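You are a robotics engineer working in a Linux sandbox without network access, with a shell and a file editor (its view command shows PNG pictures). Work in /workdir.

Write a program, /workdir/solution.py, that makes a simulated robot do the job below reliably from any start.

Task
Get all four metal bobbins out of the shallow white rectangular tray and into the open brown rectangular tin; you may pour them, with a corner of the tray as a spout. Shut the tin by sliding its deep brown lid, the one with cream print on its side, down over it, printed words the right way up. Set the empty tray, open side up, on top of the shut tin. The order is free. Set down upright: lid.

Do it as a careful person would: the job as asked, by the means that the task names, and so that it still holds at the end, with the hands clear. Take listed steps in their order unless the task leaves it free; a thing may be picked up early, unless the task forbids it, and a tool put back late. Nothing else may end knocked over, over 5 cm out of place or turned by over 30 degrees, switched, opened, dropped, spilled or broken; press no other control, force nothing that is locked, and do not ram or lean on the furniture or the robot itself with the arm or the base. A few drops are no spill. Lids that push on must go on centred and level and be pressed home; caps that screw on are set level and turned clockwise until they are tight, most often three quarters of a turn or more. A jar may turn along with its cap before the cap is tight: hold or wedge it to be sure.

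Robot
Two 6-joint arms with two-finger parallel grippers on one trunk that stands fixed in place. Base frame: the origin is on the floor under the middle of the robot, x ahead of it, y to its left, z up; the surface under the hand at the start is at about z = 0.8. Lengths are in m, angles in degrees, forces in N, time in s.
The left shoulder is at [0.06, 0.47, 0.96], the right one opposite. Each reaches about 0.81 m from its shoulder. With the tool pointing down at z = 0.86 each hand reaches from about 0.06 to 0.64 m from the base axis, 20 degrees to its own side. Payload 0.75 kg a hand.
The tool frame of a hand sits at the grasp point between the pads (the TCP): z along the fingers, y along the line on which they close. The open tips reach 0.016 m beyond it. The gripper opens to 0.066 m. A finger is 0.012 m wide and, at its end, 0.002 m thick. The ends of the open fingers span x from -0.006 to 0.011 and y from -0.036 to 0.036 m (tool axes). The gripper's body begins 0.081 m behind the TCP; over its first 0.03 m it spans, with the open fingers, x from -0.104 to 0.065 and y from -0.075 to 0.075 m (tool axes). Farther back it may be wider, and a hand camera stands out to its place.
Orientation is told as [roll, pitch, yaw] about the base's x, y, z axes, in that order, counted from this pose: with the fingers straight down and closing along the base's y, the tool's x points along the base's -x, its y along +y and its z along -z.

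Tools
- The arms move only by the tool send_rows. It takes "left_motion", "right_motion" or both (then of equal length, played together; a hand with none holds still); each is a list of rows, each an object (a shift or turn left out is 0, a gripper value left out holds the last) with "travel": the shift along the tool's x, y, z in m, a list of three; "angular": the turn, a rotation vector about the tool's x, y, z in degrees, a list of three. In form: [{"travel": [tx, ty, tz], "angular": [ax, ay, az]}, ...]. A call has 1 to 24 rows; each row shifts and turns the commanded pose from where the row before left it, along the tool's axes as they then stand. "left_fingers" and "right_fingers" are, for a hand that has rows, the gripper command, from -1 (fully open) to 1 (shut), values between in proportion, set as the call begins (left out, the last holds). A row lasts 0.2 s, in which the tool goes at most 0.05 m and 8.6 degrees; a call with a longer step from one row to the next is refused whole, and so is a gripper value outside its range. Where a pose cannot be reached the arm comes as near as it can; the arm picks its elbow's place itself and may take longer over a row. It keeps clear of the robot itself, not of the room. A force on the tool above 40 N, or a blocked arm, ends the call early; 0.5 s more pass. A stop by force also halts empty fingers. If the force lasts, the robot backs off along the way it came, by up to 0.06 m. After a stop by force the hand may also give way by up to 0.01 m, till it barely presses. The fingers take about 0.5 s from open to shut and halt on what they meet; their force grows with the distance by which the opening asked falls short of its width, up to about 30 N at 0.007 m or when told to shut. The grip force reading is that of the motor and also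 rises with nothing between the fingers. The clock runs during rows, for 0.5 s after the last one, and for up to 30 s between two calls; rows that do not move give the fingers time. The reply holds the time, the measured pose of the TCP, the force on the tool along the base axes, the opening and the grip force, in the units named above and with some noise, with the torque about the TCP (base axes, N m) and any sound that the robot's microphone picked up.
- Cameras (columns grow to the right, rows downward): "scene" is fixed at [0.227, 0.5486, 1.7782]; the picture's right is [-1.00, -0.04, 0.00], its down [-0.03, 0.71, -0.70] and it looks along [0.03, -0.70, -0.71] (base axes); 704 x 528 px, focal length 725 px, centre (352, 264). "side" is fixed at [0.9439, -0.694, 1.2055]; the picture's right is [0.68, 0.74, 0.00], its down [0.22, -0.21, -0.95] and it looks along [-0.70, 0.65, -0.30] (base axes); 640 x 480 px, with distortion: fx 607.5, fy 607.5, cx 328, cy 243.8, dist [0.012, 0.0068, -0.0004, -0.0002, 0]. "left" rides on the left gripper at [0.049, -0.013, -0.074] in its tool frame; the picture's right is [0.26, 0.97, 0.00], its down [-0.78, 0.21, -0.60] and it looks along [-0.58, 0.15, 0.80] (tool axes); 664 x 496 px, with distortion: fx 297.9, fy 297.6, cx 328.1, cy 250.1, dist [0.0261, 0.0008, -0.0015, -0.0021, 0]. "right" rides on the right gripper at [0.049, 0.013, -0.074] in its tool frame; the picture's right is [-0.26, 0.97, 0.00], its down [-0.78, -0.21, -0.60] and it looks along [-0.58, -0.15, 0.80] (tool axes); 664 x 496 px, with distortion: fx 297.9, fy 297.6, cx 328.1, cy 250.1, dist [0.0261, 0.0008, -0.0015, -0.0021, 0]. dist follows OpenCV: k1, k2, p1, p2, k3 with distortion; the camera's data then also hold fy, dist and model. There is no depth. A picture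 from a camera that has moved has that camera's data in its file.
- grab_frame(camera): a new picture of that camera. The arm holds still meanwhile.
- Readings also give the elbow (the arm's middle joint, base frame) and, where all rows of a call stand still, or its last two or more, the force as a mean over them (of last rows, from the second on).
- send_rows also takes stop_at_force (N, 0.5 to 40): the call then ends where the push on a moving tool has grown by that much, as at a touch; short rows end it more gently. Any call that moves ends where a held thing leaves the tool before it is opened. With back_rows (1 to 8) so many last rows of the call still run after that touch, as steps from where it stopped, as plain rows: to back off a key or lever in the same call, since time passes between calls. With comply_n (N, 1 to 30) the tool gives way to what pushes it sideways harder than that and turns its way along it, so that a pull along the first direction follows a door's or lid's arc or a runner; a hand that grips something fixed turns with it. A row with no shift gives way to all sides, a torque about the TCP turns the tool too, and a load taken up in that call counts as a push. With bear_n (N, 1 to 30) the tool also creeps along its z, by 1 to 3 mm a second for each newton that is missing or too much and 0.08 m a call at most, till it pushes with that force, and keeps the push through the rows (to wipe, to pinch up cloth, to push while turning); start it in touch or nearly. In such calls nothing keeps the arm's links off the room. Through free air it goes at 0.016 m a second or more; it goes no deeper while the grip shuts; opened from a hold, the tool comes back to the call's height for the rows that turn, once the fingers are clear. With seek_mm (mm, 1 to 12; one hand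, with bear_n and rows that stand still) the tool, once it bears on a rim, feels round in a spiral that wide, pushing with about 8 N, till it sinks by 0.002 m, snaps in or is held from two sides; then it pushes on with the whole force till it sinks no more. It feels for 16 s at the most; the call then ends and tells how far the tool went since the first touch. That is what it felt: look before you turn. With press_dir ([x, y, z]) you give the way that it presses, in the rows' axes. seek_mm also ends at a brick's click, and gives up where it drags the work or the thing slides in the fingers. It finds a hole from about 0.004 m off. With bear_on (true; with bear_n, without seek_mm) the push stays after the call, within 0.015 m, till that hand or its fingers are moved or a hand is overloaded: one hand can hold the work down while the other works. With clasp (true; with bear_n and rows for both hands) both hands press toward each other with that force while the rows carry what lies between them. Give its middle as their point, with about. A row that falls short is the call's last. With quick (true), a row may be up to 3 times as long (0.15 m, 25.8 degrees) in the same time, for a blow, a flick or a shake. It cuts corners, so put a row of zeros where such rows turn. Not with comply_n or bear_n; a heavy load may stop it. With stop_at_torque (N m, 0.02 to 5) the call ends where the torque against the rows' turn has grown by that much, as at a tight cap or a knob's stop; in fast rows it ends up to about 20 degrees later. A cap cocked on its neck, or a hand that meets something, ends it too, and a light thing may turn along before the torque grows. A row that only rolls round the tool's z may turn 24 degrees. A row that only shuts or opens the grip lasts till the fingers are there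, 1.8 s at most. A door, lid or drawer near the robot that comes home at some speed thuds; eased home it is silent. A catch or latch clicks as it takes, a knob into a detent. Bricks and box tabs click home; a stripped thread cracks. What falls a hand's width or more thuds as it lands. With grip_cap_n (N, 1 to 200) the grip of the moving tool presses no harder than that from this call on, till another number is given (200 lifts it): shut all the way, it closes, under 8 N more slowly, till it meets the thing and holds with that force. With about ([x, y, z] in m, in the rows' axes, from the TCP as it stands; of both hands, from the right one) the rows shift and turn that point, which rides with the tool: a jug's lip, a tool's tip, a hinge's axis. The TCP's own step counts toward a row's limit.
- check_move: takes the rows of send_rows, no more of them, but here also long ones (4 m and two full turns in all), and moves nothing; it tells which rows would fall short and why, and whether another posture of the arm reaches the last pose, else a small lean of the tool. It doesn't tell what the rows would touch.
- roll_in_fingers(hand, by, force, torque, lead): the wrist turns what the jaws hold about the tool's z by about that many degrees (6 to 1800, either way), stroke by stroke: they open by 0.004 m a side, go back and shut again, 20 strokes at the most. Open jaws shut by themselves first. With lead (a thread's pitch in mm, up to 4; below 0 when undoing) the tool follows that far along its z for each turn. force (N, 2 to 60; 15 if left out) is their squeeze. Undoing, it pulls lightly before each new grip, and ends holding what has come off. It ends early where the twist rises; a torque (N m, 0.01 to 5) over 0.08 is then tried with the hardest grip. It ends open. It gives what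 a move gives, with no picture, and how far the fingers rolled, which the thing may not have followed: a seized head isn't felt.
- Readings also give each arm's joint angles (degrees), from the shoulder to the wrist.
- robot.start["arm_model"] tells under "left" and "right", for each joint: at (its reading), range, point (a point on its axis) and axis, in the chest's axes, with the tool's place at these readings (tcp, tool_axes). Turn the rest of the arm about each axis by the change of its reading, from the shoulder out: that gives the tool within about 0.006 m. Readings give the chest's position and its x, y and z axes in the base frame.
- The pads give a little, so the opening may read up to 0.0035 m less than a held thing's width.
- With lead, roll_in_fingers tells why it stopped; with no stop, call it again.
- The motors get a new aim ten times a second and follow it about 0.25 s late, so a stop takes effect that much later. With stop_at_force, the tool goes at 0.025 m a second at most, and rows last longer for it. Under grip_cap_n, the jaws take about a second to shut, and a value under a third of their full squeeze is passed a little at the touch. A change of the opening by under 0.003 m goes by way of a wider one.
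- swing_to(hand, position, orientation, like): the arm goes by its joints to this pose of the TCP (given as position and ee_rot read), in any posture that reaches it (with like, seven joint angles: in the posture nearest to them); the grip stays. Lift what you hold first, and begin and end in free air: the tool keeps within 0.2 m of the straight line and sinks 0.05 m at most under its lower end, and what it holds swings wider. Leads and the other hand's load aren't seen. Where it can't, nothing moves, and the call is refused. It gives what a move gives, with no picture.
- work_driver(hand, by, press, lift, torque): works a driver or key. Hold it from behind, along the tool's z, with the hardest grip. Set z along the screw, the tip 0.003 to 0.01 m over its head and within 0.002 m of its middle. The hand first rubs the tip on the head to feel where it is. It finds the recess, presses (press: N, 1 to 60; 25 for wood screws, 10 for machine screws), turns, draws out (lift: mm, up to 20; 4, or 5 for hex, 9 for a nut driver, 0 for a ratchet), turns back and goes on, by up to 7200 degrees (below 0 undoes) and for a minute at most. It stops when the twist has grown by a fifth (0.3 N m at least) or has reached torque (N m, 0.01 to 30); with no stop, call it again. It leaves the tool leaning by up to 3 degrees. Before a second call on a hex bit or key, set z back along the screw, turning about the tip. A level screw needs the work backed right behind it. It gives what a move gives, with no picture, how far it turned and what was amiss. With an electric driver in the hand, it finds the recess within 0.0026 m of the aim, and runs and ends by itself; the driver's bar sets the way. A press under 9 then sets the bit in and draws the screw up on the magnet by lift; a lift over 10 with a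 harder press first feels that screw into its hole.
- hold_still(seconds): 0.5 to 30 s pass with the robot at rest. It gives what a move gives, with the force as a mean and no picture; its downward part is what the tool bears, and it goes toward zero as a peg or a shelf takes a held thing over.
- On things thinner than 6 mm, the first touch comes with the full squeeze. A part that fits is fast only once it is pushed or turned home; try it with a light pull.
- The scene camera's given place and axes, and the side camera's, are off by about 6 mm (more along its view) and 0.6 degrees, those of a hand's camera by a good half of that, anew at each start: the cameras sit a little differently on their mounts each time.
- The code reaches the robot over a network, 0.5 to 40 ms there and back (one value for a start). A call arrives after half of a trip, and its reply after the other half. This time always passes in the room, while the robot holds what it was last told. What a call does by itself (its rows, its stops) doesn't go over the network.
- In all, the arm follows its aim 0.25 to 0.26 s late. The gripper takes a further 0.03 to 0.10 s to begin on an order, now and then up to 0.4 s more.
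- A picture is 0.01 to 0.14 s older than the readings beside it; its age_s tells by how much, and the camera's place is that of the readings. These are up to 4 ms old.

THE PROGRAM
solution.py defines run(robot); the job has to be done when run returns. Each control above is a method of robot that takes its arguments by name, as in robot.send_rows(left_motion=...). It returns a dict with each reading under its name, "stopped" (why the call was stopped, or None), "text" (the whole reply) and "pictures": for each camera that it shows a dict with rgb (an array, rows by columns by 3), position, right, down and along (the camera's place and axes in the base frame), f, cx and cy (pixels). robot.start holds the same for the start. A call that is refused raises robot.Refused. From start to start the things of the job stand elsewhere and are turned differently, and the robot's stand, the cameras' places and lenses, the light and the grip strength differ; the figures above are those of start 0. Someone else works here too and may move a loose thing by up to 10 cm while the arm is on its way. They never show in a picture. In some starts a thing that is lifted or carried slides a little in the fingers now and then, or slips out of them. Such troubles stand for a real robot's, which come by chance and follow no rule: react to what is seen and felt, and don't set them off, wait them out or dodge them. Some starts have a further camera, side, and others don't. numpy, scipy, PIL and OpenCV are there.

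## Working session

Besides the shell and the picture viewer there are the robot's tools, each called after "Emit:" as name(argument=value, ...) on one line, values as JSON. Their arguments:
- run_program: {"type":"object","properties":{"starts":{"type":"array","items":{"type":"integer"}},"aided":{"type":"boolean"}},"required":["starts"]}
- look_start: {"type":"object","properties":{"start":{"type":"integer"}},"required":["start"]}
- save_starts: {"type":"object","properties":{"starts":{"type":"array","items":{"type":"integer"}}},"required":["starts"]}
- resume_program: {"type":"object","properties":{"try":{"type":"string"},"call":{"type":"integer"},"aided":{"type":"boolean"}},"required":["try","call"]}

Start 0 reads:
time: 0.0
left_position: [0.3964, 0.4693, 1.1003]
left_ee_rot: [0.1, 0.6, 0.0]
left_ft_force: [0.1, -0.3, 1.2]
left_ft_torque: [-0.02, -0.02, -0.04]
left_width: 0.0663
left_finger_force: 0.0
left_joint angles: [0.1, -3.6, 0.0, 86.5, -0.1, 97.7, 0.1]
left_elbow: [0.1013, 0.4714, 1.2646]
right_position: [0.2732, -0.3838, 1.1047]
right_ee_rot: [-0.2, 0.0, 0.1]
right_ft_force: [-0.4, 0.7, -0.3]
right_ft_torque: [-0.01, 0.05, 0.05]
right_width: 0.0663
right_finger_force: 0.1
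right_joint angles: [22.2, -23.7, 0.0, 104.9, -0.2, 98.9, 22.0]
right_elbow: [0.0005, -0.4953, 1.2578]
chest position: [-0.0, -0.0002, 0.96]
chest axes: [[1.0, -0.0002, 0.0], [0.0002, 1.0, 0.0], [0.0, 0.0, 1.0]]
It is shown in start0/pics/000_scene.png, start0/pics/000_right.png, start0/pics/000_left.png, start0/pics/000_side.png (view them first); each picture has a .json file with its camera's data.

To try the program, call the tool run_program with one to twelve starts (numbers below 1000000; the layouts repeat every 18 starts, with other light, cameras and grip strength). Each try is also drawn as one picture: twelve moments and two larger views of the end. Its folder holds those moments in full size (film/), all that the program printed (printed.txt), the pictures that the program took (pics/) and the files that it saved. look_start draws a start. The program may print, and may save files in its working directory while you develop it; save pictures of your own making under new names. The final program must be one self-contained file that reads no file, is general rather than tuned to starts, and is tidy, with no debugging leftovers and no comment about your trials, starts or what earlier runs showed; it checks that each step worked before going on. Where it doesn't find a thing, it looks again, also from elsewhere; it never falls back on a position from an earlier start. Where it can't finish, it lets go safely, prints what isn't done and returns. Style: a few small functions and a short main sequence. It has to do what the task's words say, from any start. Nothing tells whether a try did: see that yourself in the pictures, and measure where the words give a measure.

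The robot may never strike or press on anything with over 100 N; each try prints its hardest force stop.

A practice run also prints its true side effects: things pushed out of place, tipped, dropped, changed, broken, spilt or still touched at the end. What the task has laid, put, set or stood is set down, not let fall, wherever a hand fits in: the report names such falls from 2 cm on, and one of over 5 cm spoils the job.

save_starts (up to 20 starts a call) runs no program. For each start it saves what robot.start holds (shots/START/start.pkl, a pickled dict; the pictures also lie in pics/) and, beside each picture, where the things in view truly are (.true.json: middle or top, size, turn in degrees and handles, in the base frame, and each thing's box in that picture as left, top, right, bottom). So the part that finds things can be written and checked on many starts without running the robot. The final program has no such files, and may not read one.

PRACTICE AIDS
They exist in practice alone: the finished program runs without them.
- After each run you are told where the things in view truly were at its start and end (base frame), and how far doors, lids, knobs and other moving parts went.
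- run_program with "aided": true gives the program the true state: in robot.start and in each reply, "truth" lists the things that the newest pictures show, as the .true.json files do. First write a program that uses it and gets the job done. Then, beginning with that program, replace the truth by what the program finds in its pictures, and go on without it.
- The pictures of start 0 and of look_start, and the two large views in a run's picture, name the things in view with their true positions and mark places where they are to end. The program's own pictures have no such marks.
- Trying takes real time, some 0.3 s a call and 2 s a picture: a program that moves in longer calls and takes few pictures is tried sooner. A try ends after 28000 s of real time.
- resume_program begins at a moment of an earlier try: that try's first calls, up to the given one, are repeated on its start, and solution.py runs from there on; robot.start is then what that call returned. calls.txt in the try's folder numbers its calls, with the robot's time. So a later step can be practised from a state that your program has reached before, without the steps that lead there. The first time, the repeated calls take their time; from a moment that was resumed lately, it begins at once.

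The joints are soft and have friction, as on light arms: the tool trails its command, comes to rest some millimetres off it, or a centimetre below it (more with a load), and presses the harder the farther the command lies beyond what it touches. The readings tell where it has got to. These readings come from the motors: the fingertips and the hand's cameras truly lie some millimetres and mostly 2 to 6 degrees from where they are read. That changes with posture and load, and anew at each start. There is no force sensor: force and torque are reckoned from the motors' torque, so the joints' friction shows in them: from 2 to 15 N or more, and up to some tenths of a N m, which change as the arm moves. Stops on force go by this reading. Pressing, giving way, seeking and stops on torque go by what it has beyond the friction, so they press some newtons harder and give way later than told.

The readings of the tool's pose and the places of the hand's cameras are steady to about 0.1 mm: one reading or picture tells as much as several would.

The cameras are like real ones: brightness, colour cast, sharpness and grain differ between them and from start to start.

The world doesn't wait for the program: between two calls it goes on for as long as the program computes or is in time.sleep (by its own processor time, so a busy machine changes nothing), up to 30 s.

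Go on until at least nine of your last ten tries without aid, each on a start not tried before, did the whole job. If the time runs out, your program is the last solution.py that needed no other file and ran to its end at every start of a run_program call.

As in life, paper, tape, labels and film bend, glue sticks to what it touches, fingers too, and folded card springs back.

```bash
cd /workdir; ls -laR . | head -50; cat start0/pics/*.json; nproc; free -g; python3 -V; pip list 2>/dev/null
```

```text
.:
total 16
drwxr-xr-x  4 agent agent 4096 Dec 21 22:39 .
drwxr-xr-x 22 root  root  4096 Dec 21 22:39 ..
drwxr-xr-x  2 agent agent 4096 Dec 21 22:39 pics
drwxr-xr-x  3 agent agent 4096 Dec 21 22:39 start0

./pics:
total 8
drwxr-xr-x 2 agent agent 4096 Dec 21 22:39 .
drwxr-xr-x 4 agent agent 4096 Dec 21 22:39 ..

./start0:
total 12
drwxr-xr-x 3 agent agent 4096 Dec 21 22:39 .
drwxr-xr-x 4 agent agent 4096 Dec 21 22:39 ..
drwxr-xr-x 2 agent agent 4096 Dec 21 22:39 pics

./start0/pics:
total 1668
drwxr-xr-x 2 agent agent   4096 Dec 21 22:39 .
drwxr-xr-x 3 agent agent   4096 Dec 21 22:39 ..
-rw-r--r-- 1 agent agent    275 Jan  1  1970 000_left.json
-rw-r--r-- 1 agent agent 423801 Jan  1  1970 000_left.png
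-rw-r--r-- 1 agent agent    279 Jan  1  1970 000_right.json
-rw-r--r-- 1 agent agent 404975 Jan  1  1970 000_right.png
-rw-r--r-- 1 agent agent    198 Jan  1  1970 000_scene.json
-rw-r--r-- 1 agent agent 464331 Jan  1  1970 000_scene.png
-rw-r--r-- 1 agent agent    273 Jan  1  1970 000_side.json
-rw-r--r-- 1 agent agent 382097 Jan  1  1970 000_side.png
{"position": [0.3488, 0.4563, 1.1753], "right": [-0.2577, 0.9663, 0.0038], "down": [0.781, 0.206, 0.5896], "along": [0.5689, 0.1549, -0.8077], "f": 297.9, "cx": 328.1, "cy": 250.1, "fy": 297.6, "dist": [0.0261, 0.0008, -0.0015, -0.0021, 0], "model": "radial", "age_s": 0.041}{"position": [0.2244, -0.3707, 1.1786], "right": [0.2534, 0.9673, -0.0036], "down": [0.7761, -0.201, 0.5978], "along": [0.5774, -0.1542, -0.8017], "f": 297.9, "cx": 328.1, "cy": 250.1, "fy": 297.6, "dist": [0.0261, 0.0008, -0.0015, -0.0021, 0], "model": "radial", "age_s": 0.029}{"position": [0.227, 0.5486, 1.7782], "right": [-0.9993, -0.0369, 0.0], "down": [-0.0262, 0.7113, -0.7024], "along": [0.0259, -0.7019, -0.7118], "f": 725.3, "cx": 352.0, "cy": 264.0, "age_s": 0.098}{"position": [0.9439, -0.694, 1.2055], "right": [0.6775, 0.7356, 0.0], "down": [0.224, -0.2063, -0.9525], "along": [-0.7006, 0.6453, -0.3045], "f": 607.5, "cx": 328.0, "cy": 243.8, "fy": 607.5, "dist": [0.012, 0.0068, -0.0004, -0.0002, 0], "model": "radial", "age_s": 0.08}2
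               total        used        free      shared  buff/cache   available
Mem:               3           0           3           0           0           3
Swap:              0           0           0
Python 3.13.15
```

View /workdir/start0/pics/000_scene.png

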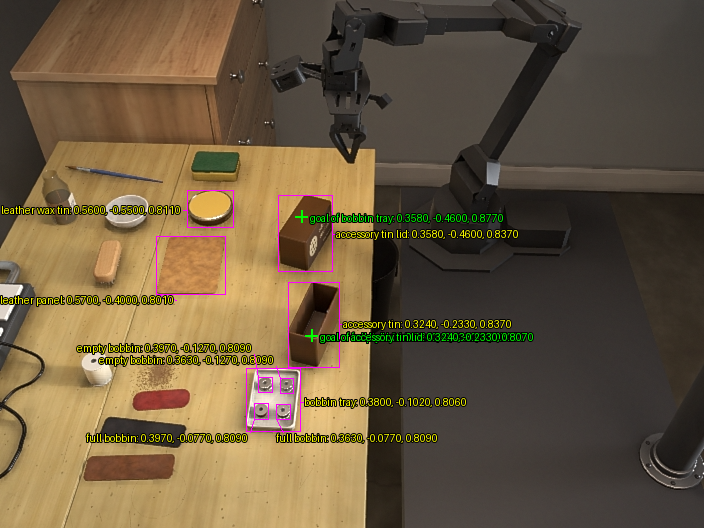

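View /workdir/start0/pics/000_right.png

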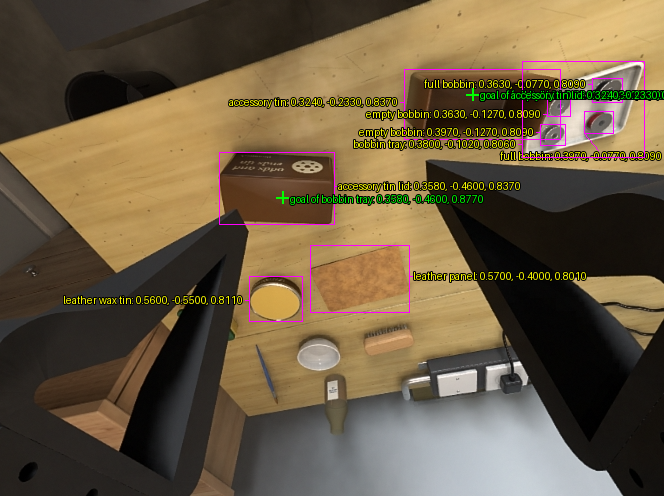

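View /workdir/start0/pics/000_left.png

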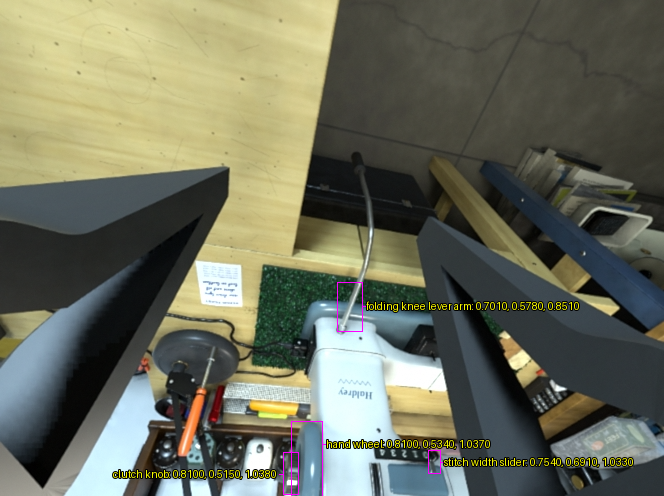

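View /workdir/start0/pics/000_side.png

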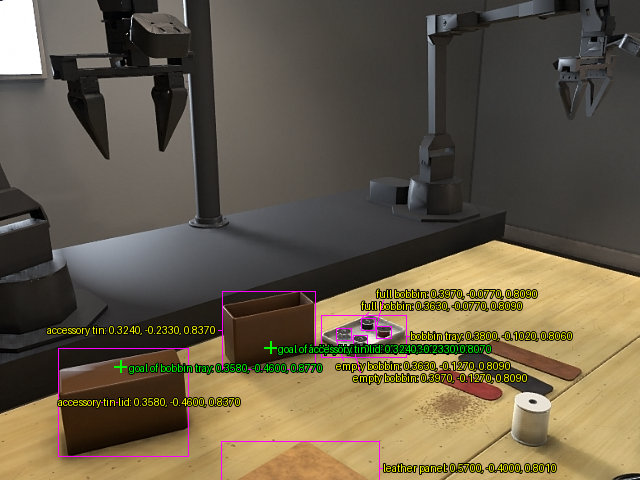

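Emit:
save_starts(starts=[0,1,2,3,4,5,6,7,8,9,10,11,12,13,14,15,16,17])

```text
shots/0: start.pkl, pics/000_scene.true.json, pics/000_right.true.json, pics/000_left.true.json, pics/000_side.true.json
shots/1: start.pkl, pics/000_scene.true.json, pics/000_right.true.json, pics/000_left.true.json, pics/000_side.true.json
shots/2: start.pkl, pics/000_scene.true.json, pics/000_right.true.json, pics/000_left.true.json, pics/000_side.true.json
shots/3: start.pkl, pics/000_scene.true.json, pics/000_right.true.json, pics/000_left.true.json, pics/000_side.true.json
shots/4: start.pkl, pics/000_scene.true.json, pics/000_right.true.json, pics/000_left.true.json, pics/000_side.true.json
shots/5: start.pkl, pics/000_scene.true.json, pics/000_right.true.json, pics/000_left.true.json, pics/000_side.true.json
shots/6: start.pkl, pics/000_scene.true.json, pics/000_right.true.json, pics/000_left.true.json, pics/000_side.true.json
shots/7: start.pkl, pics/000_scene.true.json, pics/000_right.true.json, pics/000_left.true.json, pics/000_side.true.json
shots/8: start.pkl, pics/000_scene.true.json, pics/000_right.true.json, pics/000_left.true.json, pics/000_side.true.json
shots/9: start.pkl, pics/000_scene.true.json, pics/000_right.true.json, pics/000_left.true.json, pics/000_side.true.json
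shots/10: start.pkl, pics/000_scene.true.json, pics/000_right.true.json, pics/000_left.true.json, pics/000_side.true.json
shots/11: start.pkl, pics/000_scene.true.json, pics/000_right.true.json, pics/000_left.true.json, pics/000_side.true.json
shots/12: start.pkl, pics/000_scene.true.json, pics/000_right.true.json, pics/000_left.true.json, pics/000_side.true.json
shots/13: start.pkl, pics/000_scene.true.json, pics/000_right.true.json, pics/000_left.true.json, pics/000_side.true.json
shots/14: start.pkl, pics/000_scene.true.json, pics/000_right.true.json, pics/000_left.true.json, pics/000_side.true.json
shots/15: start.pkl, pics/000_scene.true.json, pics/000_right.true.json, pics/000_left.true.json, pics/000_side.true.json
shots/16: start.pkl, pics/000_scene.true.json, pics/000_right.true.json, pics/000_left.true.json, pics/000_side.true.json
shots/17: start.pkl, pics/000_scene.true.json, pics/000_right.true.json, pics/000_left.true.json, pics/000_side.true.json
```

```bash
cd /workdir; ls shots/0 shots/0/pics; cat shots/0/pics/000_scene.true.json; echo; python3 -c "
import pickle
s=pickle.load(open('shots/0/start.pkl','rb'))
for k,v in s.items():
    if k=='pictures':
        for c,p in v.items(): print(c,{a:(b if a!='rgb' else b.shape) for a,b in p.items()})
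    else: print(k,':',v)
"; python3 -c "import cv2,scipy,numpy,PIL;print(cv2.__version__,scipy.__version__,numpy.__version__,PIL.__version__)"; python3 -c "import matplotlib"; python3 -c "import numba"
```

```text
shots/0:
pics
start.pkl

shots/0/pics:
000_left.json
000_left.png
000_left.true.json
000_right.json
000_right.png
000_right.true.json
000_scene.json
000_scene.png
000_scene.true.json
000_side.json
000_side.png
000_side.true.json
{"time_s": 0.0, "things": [{"name": "full bobbin", "centre": [0.363, -0.077, 0.809], "size": [0.021, 0.021, 0.011], "yaw": -90.0, "tilt": 0, "foot_top_z": [0.804, 0.815], "box": [276, 404, 290, 419]}, {"name": "accessory tin", "centre": [0.324, -0.233, 0.837], "size": [0.118, 0.05, 0.075], "yaw": -105.0, "tilt": 0, "foot_top_z": [0.8, 0.875], "box": [288, 282, 339, 367]}, {"name": "empty bobbin", "centre": [0.363, -0.127, 0.809], "size": [0.021, 0.021, 0.011], "yaw": -90.0, "tilt": 0, "foot_top_z": [0.804, 0.815], "box": [280, 378, 293, 393]}, {"name": "empty bobbin", "centre": [0.397, -0.127, 0.809], "size": [0.021, 0.021, 0.011], "yaw": -90.0, "tilt": 0, "foot_top_z": [0.804, 0.815], "box": [258, 377, 272, 392]}, {"name": "full bobbin", "centre": [0.397, -0.077, 0.809], "size": [0.021, 0.021, 0.011], "yaw": -90.0, "tilt": 0, "foot_top_z": [0.804, 0.815], "box": [254, 403, 268, 419]}, {"name": "accessory tin lid", "centre": [0.358, -0.46, 0.837], "size": [0.126, 0.058, 0.074], "yaw": -109.0, "tilt": 0, "foot_top_z": [0.8, 0.874], "box": [278, 195, 332, 271]}, {"name": "bobbin tray", "centre": [0.38, -0.102, 0.806], "size": [0.11, 0.075, 0.012], "yaw": -90.0, "tilt": 0, "foot_top_z": [0.8, 0.812], "box": [246, 368, 300, 431]}, {"name": "folding knee lever arm", "centre": [0.701, 0.578, 0.851], "handles": [[0.655, 0.578, 0.851]], "moves":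 "turns", "axis": [0.0, 1.0, 0.0], "pivot": [0.743, 0.578, 0.851], "now": -0.0, "shut_open": [0.0, 80.0]}, {"name": "clutch knob", "centre": [0.81, 0.515, 1.038], "handles": [[0.81, 0.515, 1.038]], "moves": "turns", "axis": [0.0, -1.0, 0.0], "pivot": [0.81, 0.545, 1.038], "now": 0.0, "shut_open": [0.0, 60.0]}, {"name": "hand wheel", "centre": [0.81, 0.534, 1.037], "handles": [[0.81, 0.533, 1.038]], "moves": "turns", "axis": [0.0, -1.0, 0.0], "pivot": [0.81, 0.545, 1.038], "now": 0.0, "shut_open": [0.0, 360.0]}, {"name": "stitch width slider", "centre": [0.754, 0.691, 1.033], "handles": [[0.75, 0.691, 1.031]], "moves": "slides", "axis": [0.0, -1.0, 0.0], "now": 0.0, "shut_open": [0.0, 0.062]}, {"name": "leather panel", "centre": [0.57, -0.4, 0.801], "size": [0.15, 0.11, 0.003], "yaw": -87.0, "tilt": 0, "foot_top_z": [0.8, 0.803], "box": [156, 236, 225, 294]}, {"name": "leather wax tin", "centre": [0.56, -0.55, 0.811], "size": [0.09, 0.088, 0.022], "yaw": -90.0, "tilt": 0, "foot_top_z": [0.8, 0.822], "box": [187, 190, 233, 227]}]}
stopped : None
text : time: 0.0
left_position: [0.3964, 0.4693, 1.1003]
left_ee_rot: [0.1, 0.6, 0.0]
left_ft_force: [0.1, -0.3, 1.2]
left_ft_torque: [-0.02, -0.02, -0.04]
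left_width: 0.0663
left_finger_force: 0.0
left_joint angles: [0.1, -3.6, 0.0, 86.5, -0.1, 97.7, 0.1]
left_elbow: [0.1013, 0.4714, 1.2646]
right_position: [0.2732, -0.3838, 1.1047]
right_ee_rot: [-0.2, 0.0, 0.1]
right_ft_force: [-0.4, 0.7, -0.3]
right_ft_torque: [-0.01, 0.05, 0.05]
right_width: 0.0663
right_finger_force: 0.1
right_joint angles: [22.2, -23.7, 0.0, 104.9, -0.2, 98.9, 22.0]
right_elbow: [0.0005, -0.4953, 1.2578]
chest position: [-0.0, -0.0002, 0.96]
chest axes: [[1.0, -0.0002, 0.0], [0.0002, 1.0, 0.0], [0.0, 0.0, 1.0]]
time : 0.0
left_position : [0.3964, 0.4693, 1.1003]
left_ee_rot : [0.1, 0.6, 0.0]
left_ft_force : [0.1, -0.3, 1.2]
left_ft_torque : [-0.02, -0.02, -0.04]
left_width : 0.0663
left_finger_force : 0.0
left_joint angles : [0.1, -3.6, 0.0, 86.5, -0.1, 97.7, 0.1]
left_elbow : [0.1013, 0.4714, 1.2646]
right_position : [0.2732, -0.3838, 1.1047]
right_ee_rot : [-0.2, 0.0, 0.1]
right_ft_force : [-0.4, 0.7, -0.3]
right_ft_torque : [-0.01, 0.05, 0.05]
right_width : 0.0663
right_finger_force : 0.1
right_joint angles : [22.2, -23.7, 0.0, 104.9, -0.2, 98.9, 22.0]
right_elbow : [0.0005, -0.4953, 1.2578]
chest position : [-0.0, -0.0002, 0.96]
chest axes : [[1.0, -0.0002, 0.0], [0.0002, 1.0, 0.0], [0.0, 0.0, 1.0]]
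scene {'position': array([0.227 , 0.5486, 1.7782]), 'right': array([-0.9993, -0.0369,  0.    ]), 'down': array([-0.0262,  0.7113, -0.7024]), 'along': array([ 0.0259, -0.7019, -0.7118]), 'f': 725.3, 'cx': 352.0, 'cy': 264.0, 'age_s': 0.098, 'rgb': (528, 704, 3)}
right {'position': array([ 0.2244, -0.3707,  1.1786]), 'right': array([ 0.2534,  0.9673, -0.0036]), 'down': array([ 0.7761, -0.201 ,  0.5978]), 'along': array([ 0.5774, -0.1542, -0.8017]), 'f': 297.9, 'cx': 328.1, 'cy': 250.1, 'fy': 297.6, 'dist': array([ 0.0261,  0.0008, -0.0015, -0.0021,  0.    ]), 'model': 'radial', 'age_s': 0.029, 'rgb': (496, 664, 3)}
left {'position': array([0.3488, 0.4563, 1.1753]), 'right': array([-0.2577,  0.9663,  0.0038]), 'down': array([0.781 , 0.206 , 0.5896]), 'along': array([ 0.5689,  0.1549, -0.8077]), 'f': 297.9, 'cx': 328.1, 'cy': 250.1, 'fy': 297.6, 'dist': array([ 0.0261,  0.0008, -0.0015, -0.0021,  0.    ]), 'model': 'radial', 'age_s': 0.041, 'rgb': (496, 664, 3)}
side {'position': array([ 0.9439, -0.694 ,  1.2055]), 'right': array([0.6775, 0.7356, 0.    ]), 'down': array([ 0.224 , -0.2063, -0.9525]), 'along': array([-0.7006,  0.6453, -0.3045]), 'f': 607.5, 'cx': 328.0, 'cy': 243.8, 'fy': 607.5, 'dist': array([ 0.012 ,  0.0068, -0.0004, -0.0002,  0.    ]), 'model': 'radial', 'age_s': 0.08, 'rgb': (480, 640, 3)}
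arm_model : {'left': {'at': [0.15, -3.59, 0.0, 86.54, -0.08, 97.66, 0.11], 'range': [[-175.0, 175.0], [-104.0, 70.0], [0.0, 0.0], [2.0, 178.0], [-175.0, 175.0], [-105.0, 126.0], [-175.0, 175.0]], 'point': [[0.06, 0.47, -0.0481], [0.06, 0.47, 0.0], [0.06, 0.47, 0.0], [0.1006, 0.4699, 0.3031], [0.2991, 0.4694, 0.3277], [0.3984, 0.4691, 0.34], [0.3972, 0.4693, 0.2352]], 'axis': [[0.0, 0.0, -1.0], [0.0026, 1.0, 0.0], [0.0, 0.0, 0.0], [0.0026, 1.0, 0.0], [-0.9924, 0.0026, -0.1228], [0.0024, 1.0, 0.0014], [0.0107, -0.0014, 0.9999]], 'slides': [False, False, False, False, False, False, False], 'tcp': [0.3963, 0.4694, 0.1402], 'tool_axes': [[-1.0, -0.0003, 0.0099], [-0.0003, 1.0, 0.0014], [-0.0099, 0.0014, -1.0]]}, 'right': {'at': [22.18, -23.69, 0.0, 104.91, -0.18, 98.92, 22.03], 'range': [[-175.0, 175.0], [-104.0, 70.0], [0.0, 0.0], [2.0, 178.0], [-175.0, 175.0], [-105.0, 126.0], [-175.0, 175.0]], 'point': [[0.06, -0.47, -0.048], [0.06, -0.47, 0.0], [0.06, -0.47, 0.0], [-0.0011, -0.4949, 0.2986], [0.1819, -0.4203, 0.3292], [0.2734, -0.383, 0.3444], [0.2733, -0.3834, 0.2397]], 'axis': [[0.0, 0.0, 1.0], [-0.3775, 0.926, 0.0], [0.0, 0.0, 0.0], [-0.3775, 0.926, 0.0], [0.9152, 0.3731, 0.1526], [-0.3771, 0.9262, -0.0032], [-0.0011, -0.0039, -1.0]], 'slides': [False, False, False, False, False, False, False], 'tcp': [0.2733, -0.3838, 0.1447], 'tool_axes': [[-1.0, -0.0012, 0.0003], [-0.0012, 1.0, -0.0039], [-0.0003, -0.0039, -1.0]]}}
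4.12.0 1.16.1 2.3.5 12.3.0Traceback (most recent call last):
  File "<string>", line 1, in <module>
    import matplotlib
ModuleNotFoundError: No module named 'matplotlib'
Traceback (most recent call last):
  File "<string>", line 1, in <module>
    import numba
ModuleNotFoundError: No module named 'numba'
```

```bash
cd /workdir; mkdir -p dev; cat > dev/ls.py <<'E'
import json,pickle,glob,sys
import numpy as np
for i in range(18):
    s=pickle.load(open(f'shots/{i}/start.pkl','rb'))
    print('---',i,list(s['pictures']), 'R',s['right_position'],'L',s['left_position'],'chest',s['chest position'], 'scene',s['pictures']['scene']['position'],s['pictures']['scene']['f'], 'rf',s['pictures']['right']['f'])
    T={}
    for f in glob.glob(f'shots/{i}/pics/*.true.json'):
        for t in json.load(open(f))['things']:
            T[(t['name'],tuple(t['centre']))]=t
    for k in sorted(T):
        t=T[k]
        if 'size' in t and ('bobbin' in t['name'] or 'access' in t['name']): print('   ',t['name'],t['centre'],t['size'],t['yaw'],t['tilt'],t['foot_top_z'])
    print('    others',[(T[k]['name'],T[k]['centre']) for k in T if 'size' in T[k] and not('bobbin' in k[0] or 'access' in k[0])])
E
python3 dev/ls.py
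cat > dev/mont.py <<'E'
import sys
from PIL import Image, ImageDraw
def mont(files,out,cols=3,scale=1.0,crop=None,labels=None):
    ims=[Image.open(f).convert('RGB') for f in files]
    if crop: ims=[i.crop(crop) for i in ims]
    ims=[i.resize((int(i.width*scale),int(i.height*scale)),Image.LANCZOS) for i in ims]
    w=max(i.width for i in ims);h=max(i.height for i in ims)
    rows=(len(ims)+cols-1)//cols
    M=Image.new('RGB',(w*cols,h*rows))
    for k,i in enumerate(ims):
        ImageDraw.Draw(i).text((3,3),labels[k] if labels else files[k][-28:],fill=(255,255,0))
        M.paste(i,((k%cols)*w,(k//cols)*h))
    M.save(out)
if __name__=='__main__':
    mont(sys.argv[4:],sys.argv[1],int(sys.argv[2]),float(sys.argv[3]))
E
python3 dev/mont.py /tmp/a.png 3 0.9 shots/{0,1,2,3,4,5,6,7,8}/pics/000_scene.png;python3 dev/mont.py /tmp/b.png 3 0.9 shots/{9,10,11,12,13,14,15,16,17}/pics/000_scene.png
```

```text
--- 0 ['scene', 'right', 'left', 'side'] R [0.2732, -0.3838, 1.1047] L [0.3964, 0.4693, 1.1003] chest [-0.0, -0.0002, 0.96] scene [0.227  0.5486 1.7782] 725.3 rf 297.9
    accessory tin [0.324, -0.233, 0.837] [0.118, 0.05, 0.075] -105.0 0 [0.8, 0.875]
    accessory tin lid [0.358, -0.46, 0.837] [0.126, 0.058, 0.074] -109.0 0 [0.8, 0.874]
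    bobbin tray [0.38, -0.102, 0.806] [0.11, 0.075, 0.012] -90.0 0 [0.8, 0.812]
    empty bobbin [0.363, -0.127, 0.809] [0.021, 0.021, 0.011] -90.0 0 [0.804, 0.815]
    empty bobbin [0.397, -0.127, 0.809] [0.021, 0.021, 0.011] -90.0 0 [0.804, 0.815]
    full bobbin [0.363, -0.077, 0.809] [0.021, 0.021, 0.011] -90.0 0 [0.804, 0.815]
    full bobbin [0.397, -0.077, 0.809] [0.021, 0.021, 0.011] -90.0 0 [0.804, 0.815]
    others [('leather panel', [0.57, -0.4, 0.801]), ('leather wax tin', [0.56, -0.55, 0.811])]
--- 1 ['scene', 'right', 'left', 'side'] R [0.2814, -0.069, 1.0598] L [0.2965, 0.1948, 1.1268] chest [0.0002, 0.0001, 0.9601] scene [-0.384   0.7103  1.6007] 725.3 rf 297.9
    accessory tin [0.357, -0.013, 0.837] [0.118, 0.05, 0.075] 59.0 0 [0.8, 0.875]
    accessory tin lid [0.394, -0.229, 0.837] [0.126, 0.058, 0.074] 65.0 0 [0.8, 0.874]
    bobbin tray [0.282, 0.16, 0.806] [0.11, 0.075, 0.012] -90.0 0 [0.8, 0.812]
    empty bobbin [0.265, 0.135, 0.809] [0.021, 0.021, 0.011] -90.0 0 [0.804, 0.815]
    empty bobbin [0.299, 0.135, 0.809] [0.021, 0.021, 0.011] -90.0 0 [0.804, 0.815]
    full bobbin [0.265, 0.185, 0.809] [0.021, 0.021, 0.011] -90.0 0 [0.804, 0.815]
    full bobbin [0.299, 0.185, 0.809] [0.021, 0.021, 0.011] -90.0 0 [0.804, 0.815]
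    others [('leather tab', [0.462, 0.165, 0.801]), ('leather strap', [0.477, 0.225, 0.801]), ('leather strap', [0.482, 0.285, 0.801]), ('heavy thread spool', [0.572, 0.125, 0.822]), ('leather panel', [0.57, -0.3, 0.801])]
--- 2 ['scene', 'right', 'left', 'side'] R [0.2888, -0.0296, 1.0595] L [0.3006, 0.2904, 1.1581] chest [-0.0, -0.0001, 0.9599] scene [0.8045 0.4574 1.4332] 660.1 rf 297.9
    accessory tin [0.298, 0.047, 0.837] [0.118, 0.05, 0.075] 100.0 0 [0.8, 0.875]
    accessory tin lid [0.482, -0.124, 0.837] [0.126, 0.058, 0.074] 78.0 0 [0.8, 0.874]
    bobbin tray [0.38, 0.238, 0.806] [0.11, 0.075, 0.012] -90.0 0 [0.8, 0.812]
    empty bobbin [0.363, 0.213, 0.809] [0.021, 0.021, 0.011] -90.0 0 [0.804, 0.815]
    empty bobbin [0.397, 0.213, 0.809] [0.021, 0.021, 0.011] -90.0 0 [0.804, 0.815]
    full bobbin [0.363, 0.263, 0.809] [0.021, 0.021, 0.011] -90.0 0 [0.804, 0.815]
    full bobbin [0.397, 0.263, 0.809] [0.021, 0.021, 0.011] -90.0 0 [0.804, 0.815]
    others [('leather tab', [0.56, 0.243, 0.801])]
--- 3 ['scene', 'right', 'left', 'side'] R [0.2877, -0.0393, 1.06] L [0.3551, 0.2216, 1.0619] chest [-0.0002, -0.0001, 0.9599] scene [ 0.7854 -0.2135  1.5603] 725.3 rf 297.9
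    accessory tin [0.441, 0.055, 0.837] [0.118, 0.05, 0.075] 59.0 0 [0.8, 0.875]
    accessory tin lid [0.382, -0.185, 0.837] [0.126, 0.058, 0.074] -98.0 0 [0.8, 0.874]
    bobbin tray [0.38, 0.235, 0.806] [0.11, 0.075, 0.012] -90.0 0 [0.8, 0.812]
    empty bobbin [0.363, 0.21, 0.809] [0.021, 0.021, 0.011] -90.0 0 [0.804, 0.815]
    empty bobbin [0.397, 0.21, 0.809] [0.021, 0.021, 0.011] -90.0 0 [0.804, 0.815]
    full bobbin [0.363, 0.26, 0.809] [0.021, 0.021, 0.011] -90.0 0 [0.804, 0.815]
    full bobbin [0.397, 0.26, 0.809] [0.021, 0.021, 0.011] -90.0 0 [0.804, 0.815]
    others [('leather tab', [0.56, 0.24, 0.801]), ('leather strap', [0.575, 0.3, 0.801]), ('leather strap', [0.58, 0.36, 0.801]), ('heavy thread spool', [0.67, 0.2, 0.822])]
--- 4 ['scene', 'right', 'left', 'side'] R [0.3068, -0.177, 1.062] L [0.2618, 0.1251, 1.0921] chest [-0.0001, 0.0, 0.9599] scene [ 0.8309 -0.2726  1.4764] 666.3 rf 297.9
    accessory tin [0.432, -0.048, 0.837] [0.118, 0.05, 0.075] -150.0 0 [0.8, 0.875]
    accessory tin lid [0.414, -0.22, 0.837] [0.126, 0.058, 0.074] 129.0 0 [0.8, 0.874]
    bobbin tray [0.38, 0.092, 0.806] [0.11, 0.075, 0.012] -90.0 0 [0.8, 0.812]
    empty bobbin [0.363, 0.067, 0.809] [0.021, 0.021, 0.011] -90.0 0 [0.804, 0.815]
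    empty bobbin [0.397, 0.067, 0.809] [0.021, 0.021, 0.011] -90.0 0 [0.804, 0.815]
    full bobbin [0.363, 0.117, 0.809] [0.021, 0.021, 0.011] -90.0 0 [0.804, 0.815]
    full bobbin [0.397, 0.117, 0.809] [0.021, 0.021, 0.011] -90.0 0 [0.804, 0.815]
    others [('leather panel', [0.57, -0.25, 0.801]), ('leather wax tin', [0.56, -0.4, 0.811]), ('leather tab', [0.56, 0.097, 0.801]), ('leather strap', [0.575, 0.157, 0.801]), ('leather strap', [0.58, 0.217, 0.801])]
--- 5 ['scene', 'right', 'left', 'side'] R [0.2735, -0.0953, 1.0609] L [0.2602, 0.1287, 1.1043] chest [-0.0, -0.0001, 0.9598] scene [0.6788 0.3334 1.6176] 629.8 rf 297.9
    accessory tin [0.365, -0.013, 0.837] [0.118, 0.05, 0.075] -28.0 0 [0.8, 0.875]
    accessory tin lid [0.441, -0.279, 0.837] [0.126, 0.058, 0.074] -17.0 0 [0.8, 0.874]
    bobbin tray [0.38, 0.201, 0.806] [0.11, 0.075, 0.012] -90.0 0 [0.8, 0.812]
    empty bobbin [0.363, 0.176, 0.809] [0.021, 0.021, 0.011] -90.0 0 [0.804, 0.815]
    empty bobbin [0.397, 0.176, 0.809] [0.021, 0.021, 0.011] -90.0 0 [0.804, 0.815]
    full bobbin [0.363, 0.226, 0.809] [0.021, 0.021, 0.011] -90.0 0 [0.804, 0.815]
    full bobbin [0.397, 0.226, 0.809] [0.021, 0.021, 0.011] -90.0 0 [0.804, 0.815]
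    others [('leather tab', [0.56, 0.206, 0.801])]
--- 6 ['scene', 'right', 'left', 'side'] R [0.3079, -0.2838, 1.1736] L [0.2903, 0.0114, 1.0591] chest [0.0001, 0.0, 0.96] scene [0.7288 0.3052 1.4783] 688.2 rf 297.9
    accessory tin [0.412, -0.218, 0.837] [0.118, 0.05, 0.075] 43.0 0 [0.8, 0.875]
    accessory tin lid [0.343, -0.411, 0.837] [0.126, 0.058, 0.074] 17.0 0 [0.8, 0.874]
    bobbin tray [0.302, 0.06, 0.806] [0.11, 0.075, 0.012] -90.0 0 [0.8, 0.812]
    empty bobbin [0.285, 0.035, 0.809] [0.021, 0.021, 0.011] -90.0 0 [0.804, 0.815]
    empty bobbin [0.319, 0.035, 0.809] [0.021, 0.021, 0.011] -90.0 0 [0.804, 0.815]
    full bobbin [0.285, 0.085, 0.809] [0.021, 0.021, 0.011] -90.0 0 [0.804, 0.815]
    full bobbin [0.319, 0.085, 0.809] [0.021, 0.021, 0.011] -90.0 0 [0.804, 0.815]
    others [('leather tab', [0.482, 0.065, 0.801]), ('leather strap', [0.497, 0.125, 0.801]), ('leather strap', [0.502, 0.185, 0.801]), ('heavy thread spool', [0.592, 0.025, 0.822])]
--- 7 ['scene', 'right', 'left', 'side'] R [0.271, -0.1033, 1.1037] L [0.3156, 0.1604, 1.0613] chest [-0.0, -0.0001, 0.9601] scene [-0.2349  0.3478  1.4229] 725.3 rf 297.9
    accessory tin [0.421, 0.003, 0.837] [0.118, 0.05, 0.075] -110.0 0 [0.8, 0.875]
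    accessory tin lid [0.392, -0.233, 0.837] [0.126, 0.058, 0.074] 134.0 0 [0.8, 0.874]
    bobbin tray [0.31, 0.11, 0.806] [0.11, 0.075, 0.012] -90.0 0 [0.8, 0.812]
    empty bobbin [0.293, 0.085, 0.809] [0.021, 0.021, 0.011] -90.0 0 [0.804, 0.815]
    empty bobbin [0.327, 0.085, 0.809] [0.021, 0.021, 0.011] -90.0 0 [0.804, 0.815]
    full bobbin [0.293, 0.135, 0.809] [0.021, 0.021, 0.011] -90.0 0 [0.804, 0.815]
    full bobbin [0.327, 0.135, 0.809] [0.021, 0.021, 0.011] -90.0 0 [0.804, 0.815]
    others [('leather tab', [0.49, 0.115, 0.801]), ('leather strap', [0.505, 0.175, 0.801]), ('leather strap', [0.51, 0.235, 0.801]), ('heavy thread spool', [0.6, 0.075, 0.822])]
--- 8 ['scene', 'right', 'left', 'side'] R [0.286, -0.049, 1.0595] L [0.2831, 0.2137, 1.1482] chest [0.0002, -0.0, 0.96] scene [0.763  0.0716 1.5621] 725.3 rf 297.9
    accessory tin [0.399, 0.031, 0.837] [0.118, 0.05, 0.075] 89.0 0 [0.8, 0.875]
    accessory tin lid [0.404, -0.162, 0.837] [0.126, 0.058, 0.074] 115.0 0 [0.8, 0.874]
    bobbin tray [0.38, 0.161, 0.806] [0.11, 0.075, 0.012] -90.0 0 [0.8, 0.812]
    empty bobbin [0.363, 0.136, 0.809] [0.021, 0.021, 0.011] -90.0 0 [0.804, 0.815]
    empty bobbin [0.397, 0.136, 0.809] [0.021, 0.021, 0.011] -90.0 0 [0.804, 0.815]
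    full bobbin [0.363, 0.186, 0.809] [0.021, 0.021, 0.011] -90.0 0 [0.804, 0.815]
    full bobbin [0.397, 0.186, 0.809] [0.021, 0.021, 0.011] -90.0 0 [0.804, 0.815]
    others [('leather tab', [0.56, 0.166, 0.801])]
--- 9 ['scene', 'right', 'left', 'side'] R [0.2762, -0.0892, 1.0834] L [0.3437, 0.239, 1.0619] chest [0.0001, -0.0001, 0.96] scene [ 0.9456 -0.0373  1.4037] 725.3 rf 297.9
    accessory tin [0.433, -0.012, 0.837] [0.118, 0.05, 0.075] -171.0 0 [0.8, 0.875]
    accessory tin lid [0.398, -0.2, 0.837] [0.126, 0.058, 0.074] -147.0 0 [0.8, 0.874]
    bobbin tray [0.38, 0.181, 0.806] [0.11, 0.075, 0.012] -90.0 0 [0.8, 0.812]
    empty bobbin [0.363, 0.156, 0.809] [0.021, 0.021, 0.011] -90.0 0 [0.804, 0.815]
    empty bobbin [0.397, 0.156, 0.809] [0.021, 0.021, 0.011] -90.0 0 [0.804, 0.815]
    full bobbin [0.363, 0.206, 0.809] [0.021, 0.021, 0.011] -90.0 0 [0.804, 0.815]
    full bobbin [0.397, 0.206, 0.809] [0.021, 0.021, 0.011] -90.0 0 [0.804, 0.815]
    others [('leather tab', [0.56, 0.186, 0.801]), ('leather strap', [0.575, 0.246, 0.801]), ('leather strap', [0.58, 0.306, 0.801]), ('heavy thread spool', [0.67, 0.146, 0.822])]
--- 10 ['scene', 'right', 'left', 'side'] R [0.336, -0.2487, 1.0619] L [0.29, 0.0071, 1.0597] chest [0.0, -0.0, 0.9598] scene [ 0.5257 -0.544   1.5372] 636.1 rf 297.9
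    accessory tin [0.37, -0.166, 0.837] [0.118, 0.05, 0.075] 148.0 0 [0.8, 0.875]
    accessory tin lid [0.355, -0.31, 0.837] [0.126, 0.058, 0.074] -8.0 0 [0.8, 0.874]
    bobbin tray [0.43, -0.042, 0.806] [0.11, 0.075, 0.012] -90.0 0 [0.8, 0.812]
    empty bobbin [0.413, -0.067, 0.809] [0.021, 0.021, 0.011] -90.0 0 [0.804, 0.815]
    empty bobbin [0.447, -0.067, 0.809] [0.021, 0.021, 0.011] -90.0 0 [0.804, 0.815]
    full bobbin [0.413, -0.017, 0.809] [0.021, 0.021, 0.011] -90.0 0 [0.804, 0.815]
    full bobbin [0.447, -0.017, 0.809] [0.021, 0.021, 0.011] -90.0 0 [0.804, 0.815]
    others [('leather panel', [0.62, -0.35, 0.801]), ('leather tab', [0.61, -0.037, 0.801]), ('leather strap', [0.625, 0.023, 0.801]), ('leather strap', [0.63, 0.083, 0.801]), ('leather wax tin', [0.61, -0.5, 0.811])]
--- 11 ['scene', 'right', 'left', 'side'] R [0.3955, -0.3848, 1.1148] L [0.3969, 0.4698, 1.1108] chest [0.0, -0.0002, 0.9599] scene [-0.2953 -0.4068  1.6248] 717.6 rf 297.9
    accessory tin [0.275, -0.243, 0.837] [0.118, 0.05, 0.075] 59.0 0 [0.8, 0.875]
    accessory tin lid [0.467, -0.346, 0.837] [0.126, 0.058, 0.074] -88.0 0 [0.8, 0.874]
    bobbin tray [0.38, -0.031, 0.806] [0.11, 0.075, 0.012] -90.0 0 [0.8, 0.812]
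    empty bobbin [0.363, -0.056, 0.809] [0.021, 0.021, 0.011] -90.0 0 [0.804, 0.815]
    empty bobbin [0.397, -0.056, 0.809] [0.021, 0.021, 0.011] -90.0 0 [0.804, 0.815]
    full bobbin [0.363, -0.006, 0.809] [0.021, 0.021, 0.011] -90.0 0 [0.804, 0.815]
    full bobbin [0.397, -0.006, 0.809] [0.021, 0.021, 0.011] -90.0 0 [0.804, 0.815]
    others [('leather wax tin', [0.56, -0.45, 0.811]), ('leather panel', [0.57, -0.3, 0.801]), ('dip dish', [0.72, -0.42, 0.815])]
--- 12 ['scene', 'right', 'left', 'side'] R [0.3128, -0.1667, 1.1004] L [0.288, 0.0394, 1.0598] chest [0.0001, -0.0001, 0.96] scene [0.7524 0.2983 1.3653] 725.3 rf 297.9
    accessory tin [0.379, -0.069, 0.837] [0.118, 0.05, 0.075] 133.0 0 [0.8, 0.875]
    accessory tin lid [0.333, -0.317, 0.837] [0.126, 0.058, 0.074] 69.0 0 [0.8, 0.874]
    bobbin tray [0.28, 0.06, 0.806] [0.11, 0.075, 0.012] -90.0 0 [0.8, 0.812]
    empty bobbin [0.263, 0.035, 0.809] [0.021, 0.021, 0.011] -90.0 0 [0.804, 0.815]
    empty bobbin [0.297, 0.035, 0.809] [0.021, 0.021, 0.011] -90.0 0 [0.804, 0.815]
    full bobbin [0.263, 0.085, 0.809] [0.021, 0.021, 0.011] -90.0 0 [0.804, 0.815]
    full bobbin [0.297, 0.085, 0.809] [0.021, 0.021, 0.011] -90.0 0 [0.804, 0.815]
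    others [('leather tab', [0.46, 0.065, 0.801]), ('leather strap', [0.475, 0.125, 0.801]), ('leather strap', [0.48, 0.185, 0.801]), ('heavy thread spool', [0.57, 0.025, 0.822])]
--- 13 ['scene', 'right', 'left', 'side'] R [0.3225, -0.2668, 1.1095] L [0.2899, 0.0063, 1.0587] chest [0.0, -0.0001, 0.9599] scene [0.7778 0.1368 1.4372] 663.2 rf 297.9
    accessory tin [0.466, -0.186, 0.837] [0.118, 0.05, 0.075] 84.0 0 [0.8, 0.875]
    accessory tin lid [0.353, -0.366, 0.837] [0.126, 0.058, 0.074] -1.0 0 [0.8, 0.874]
    bobbin tray [0.43, -0.049, 0.806] [0.11, 0.075, 0.012] -90.0 0 [0.8, 0.812]
    empty bobbin [0.413, -0.074, 0.809] [0.021, 0.021, 0.011] -90.0 0 [0.804, 0.815]
    empty bobbin [0.447, -0.074, 0.809] [0.021, 0.021, 0.011] -90.0 0 [0.804, 0.815]
    full bobbin [0.413, -0.024, 0.809] [0.021, 0.021, 0.011] -90.0 0 [0.804, 0.815]
    full bobbin [0.447, -0.024, 0.809] [0.021, 0.021, 0.011] -90.0 0 [0.804, 0.815]
    others [('leather tab', [0.61, -0.044, 0.801]), ('leather strap', [0.625, 0.016, 0.801]), ('leather strap', [0.63, 0.076, 0.801]), ('leather panel', [0.62, -0.4, 0.801])]
--- 14 ['scene', 'right', 'left', 'side'] R [0.2823, -0.066, 1.0597] L [0.3621, 0.2101, 1.0614] chest [-0.0001, 0.0001, 0.96] scene [0.0338 0.3972 1.6121] 637.8 rf 297.9
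    accessory tin [0.274, 0.004, 0.837] [0.118, 0.05, 0.075] 40.0 0 [0.8, 0.875]
    accessory tin lid [0.316, -0.203, 0.837] [0.126, 0.058, 0.074] 20.0 0 [0.8, 0.874]
    bobbin tray [0.259, 0.16, 0.806] [0.11, 0.075, 0.012] -90.0 0 [0.8, 0.812]
    empty bobbin [0.242, 0.135, 0.809] [0.021, 0.021, 0.011] -90.0 0 [0.804, 0.815]
    empty bobbin [0.276, 0.135, 0.809] [0.021, 0.021, 0.011] -90.0 0 [0.804, 0.815]
    full bobbin [0.242, 0.185, 0.809] [0.021, 0.021, 0.011] -90.0 0 [0.804, 0.815]
    full bobbin [0.276, 0.185, 0.809] [0.021, 0.021, 0.011] -90.0 0 [0.804, 0.815]
    others [('leather tab', [0.439, 0.165, 0.801]), ('leather strap', [0.454, 0.225, 0.801]), ('leather strap', [0.459, 0.285, 0.801]), ('heavy thread spool', [0.549, 0.125, 0.822])]
--- 15 ['scene', 'right', 'left', 'side'] R [0.4024, -0.298, 1.0615] L [0.2902, 0.0106, 1.0594] chest [-0.0001, -0.0, 0.9601] scene [0.7465 0.1293 1.533 ] 725.3 rf 297.9
    accessory tin [0.435, -0.228, 0.837] [0.118, 0.05, 0.075] -45.0 0 [0.8, 0.875]
    accessory tin lid [0.372, -0.345, 0.837] [0.126, 0.058, 0.074] 166.0 0 [0.8, 0.874]
    bobbin tray [0.38, -0.015, 0.806] [0.11, 0.075, 0.012] -90.0 0 [0.8, 0.812]
    empty bobbin [0.363, -0.04, 0.809] [0.021, 0.021, 0.011] -90.0 0 [0.804, 0.815]
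    empty bobbin [0.397, -0.04, 0.809] [0.021, 0.021, 0.011] -90.0 0 [0.804, 0.815]
    full bobbin [0.363, 0.01, 0.809] [0.021, 0.021, 0.011] -90.0 0 [0.804, 0.815]
    full bobbin [0.397, 0.01, 0.809] [0.021, 0.021, 0.011] -90.0 0 [0.804, 0.815]
    others [('leather panel', [0.57, -0.4, 0.801]), ('leather tab', [0.56, -0.01, 0.801]), ('leather strap', [0.575, 0.05, 0.801]), ('leather wax tin', [0.56, -0.55, 0.811]), ('leather strap', [0.58, 0.11, 0.801]), ('nail brush', [0.72, -0.38, 0.817]), ('heavy thread spool', [0.67, -0.05, 0.822])]
--- 16 ['scene', 'right', 'left', 'side'] R [0.2745, -0.0932, 1.0601] L [0.3533, 0.2235, 1.0616] chest [0.0001, -0.0002, 0.9599] scene [0.8737 0.2324 1.5012] 677.5 rf 297.9
    accessory tin [0.336, -0.052, 0.837] [0.118, 0.05, 0.075] -166.0 0 [0.8, 0.875]
    accessory tin lid [0.501, -0.134, 0.837] [0.126, 0.058, 0.074] 116.0 0 [0.8, 0.874]
    bobbin tray [0.43, 0.121, 0.806] [0.11, 0.075, 0.012] -90.0 0 [0.8, 0.812]
    empty bobbin [0.413, 0.096, 0.809] [0.021, 0.021, 0.011] -90.0 0 [0.804, 0.815]
    empty bobbin [0.447, 0.096, 0.809] [0.021, 0.021, 0.011] -90.0 0 [0.804, 0.815]
    full bobbin [0.413, 0.146, 0.809] [0.021, 0.021, 0.011] -90.0 0 [0.804, 0.815]
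    full bobbin [0.447, 0.146, 0.809] [0.021, 0.021, 0.011] -90.0 0 [0.804, 0.815]
    others [('leather strap', [0.625, 0.186, 0.801]), ('leather strap', [0.63, 0.246, 0.801]), ('leather tab', [0.61, 0.126, 0.801])]
--- 17 ['scene', 'right', 'left', 'side'] R [0.352, -0.2256, 1.0621] L [0.28, 0.0745, 1.0598] chest [-0.0, -0.0, 0.9599] scene [-0.0684  0.3411  1.5232] 725.3 rf 297.9
    accessory tin [0.307, -0.12, 0.837] [0.118, 0.05, 0.075] -90.0 0 [0.8, 0.875]
    accessory tin lid [0.401, -0.204, 0.837] [0.126, 0.058, 0.074] -96.0 0 [0.8, 0.874]
    bobbin tray [0.307, 0.06, 0.806] [0.11, 0.075, 0.012] -90.0 0 [0.8, 0.812]
    empty bobbin [0.29, 0.035, 0.809] [0.021, 0.021, 0.011] -90.0 0 [0.804, 0.815]
    empty bobbin [0.324, 0.035, 0.809] [0.021, 0.021, 0.011] -90.0 0 [0.804, 0.815]
    full bobbin [0.29, 0.085, 0.809] [0.021, 0.021, 0.011] -90.0 0 [0.804, 0.815]
    full bobbin [0.324, 0.085, 0.809] [0.021, 0.021, 0.011] -90.0 0 [0.804, 0.815]
    others [('leather tab', [0.487, 0.065, 0.801]), ('leather strap', [0.502, 0.125, 0.801]), ('leather strap', [0.507, 0.185, 0.801]), ('heavy thread spool', [0.597, 0.025, 0.822]), ('leather panel', [0.62, -0.4, 0.801])]
```

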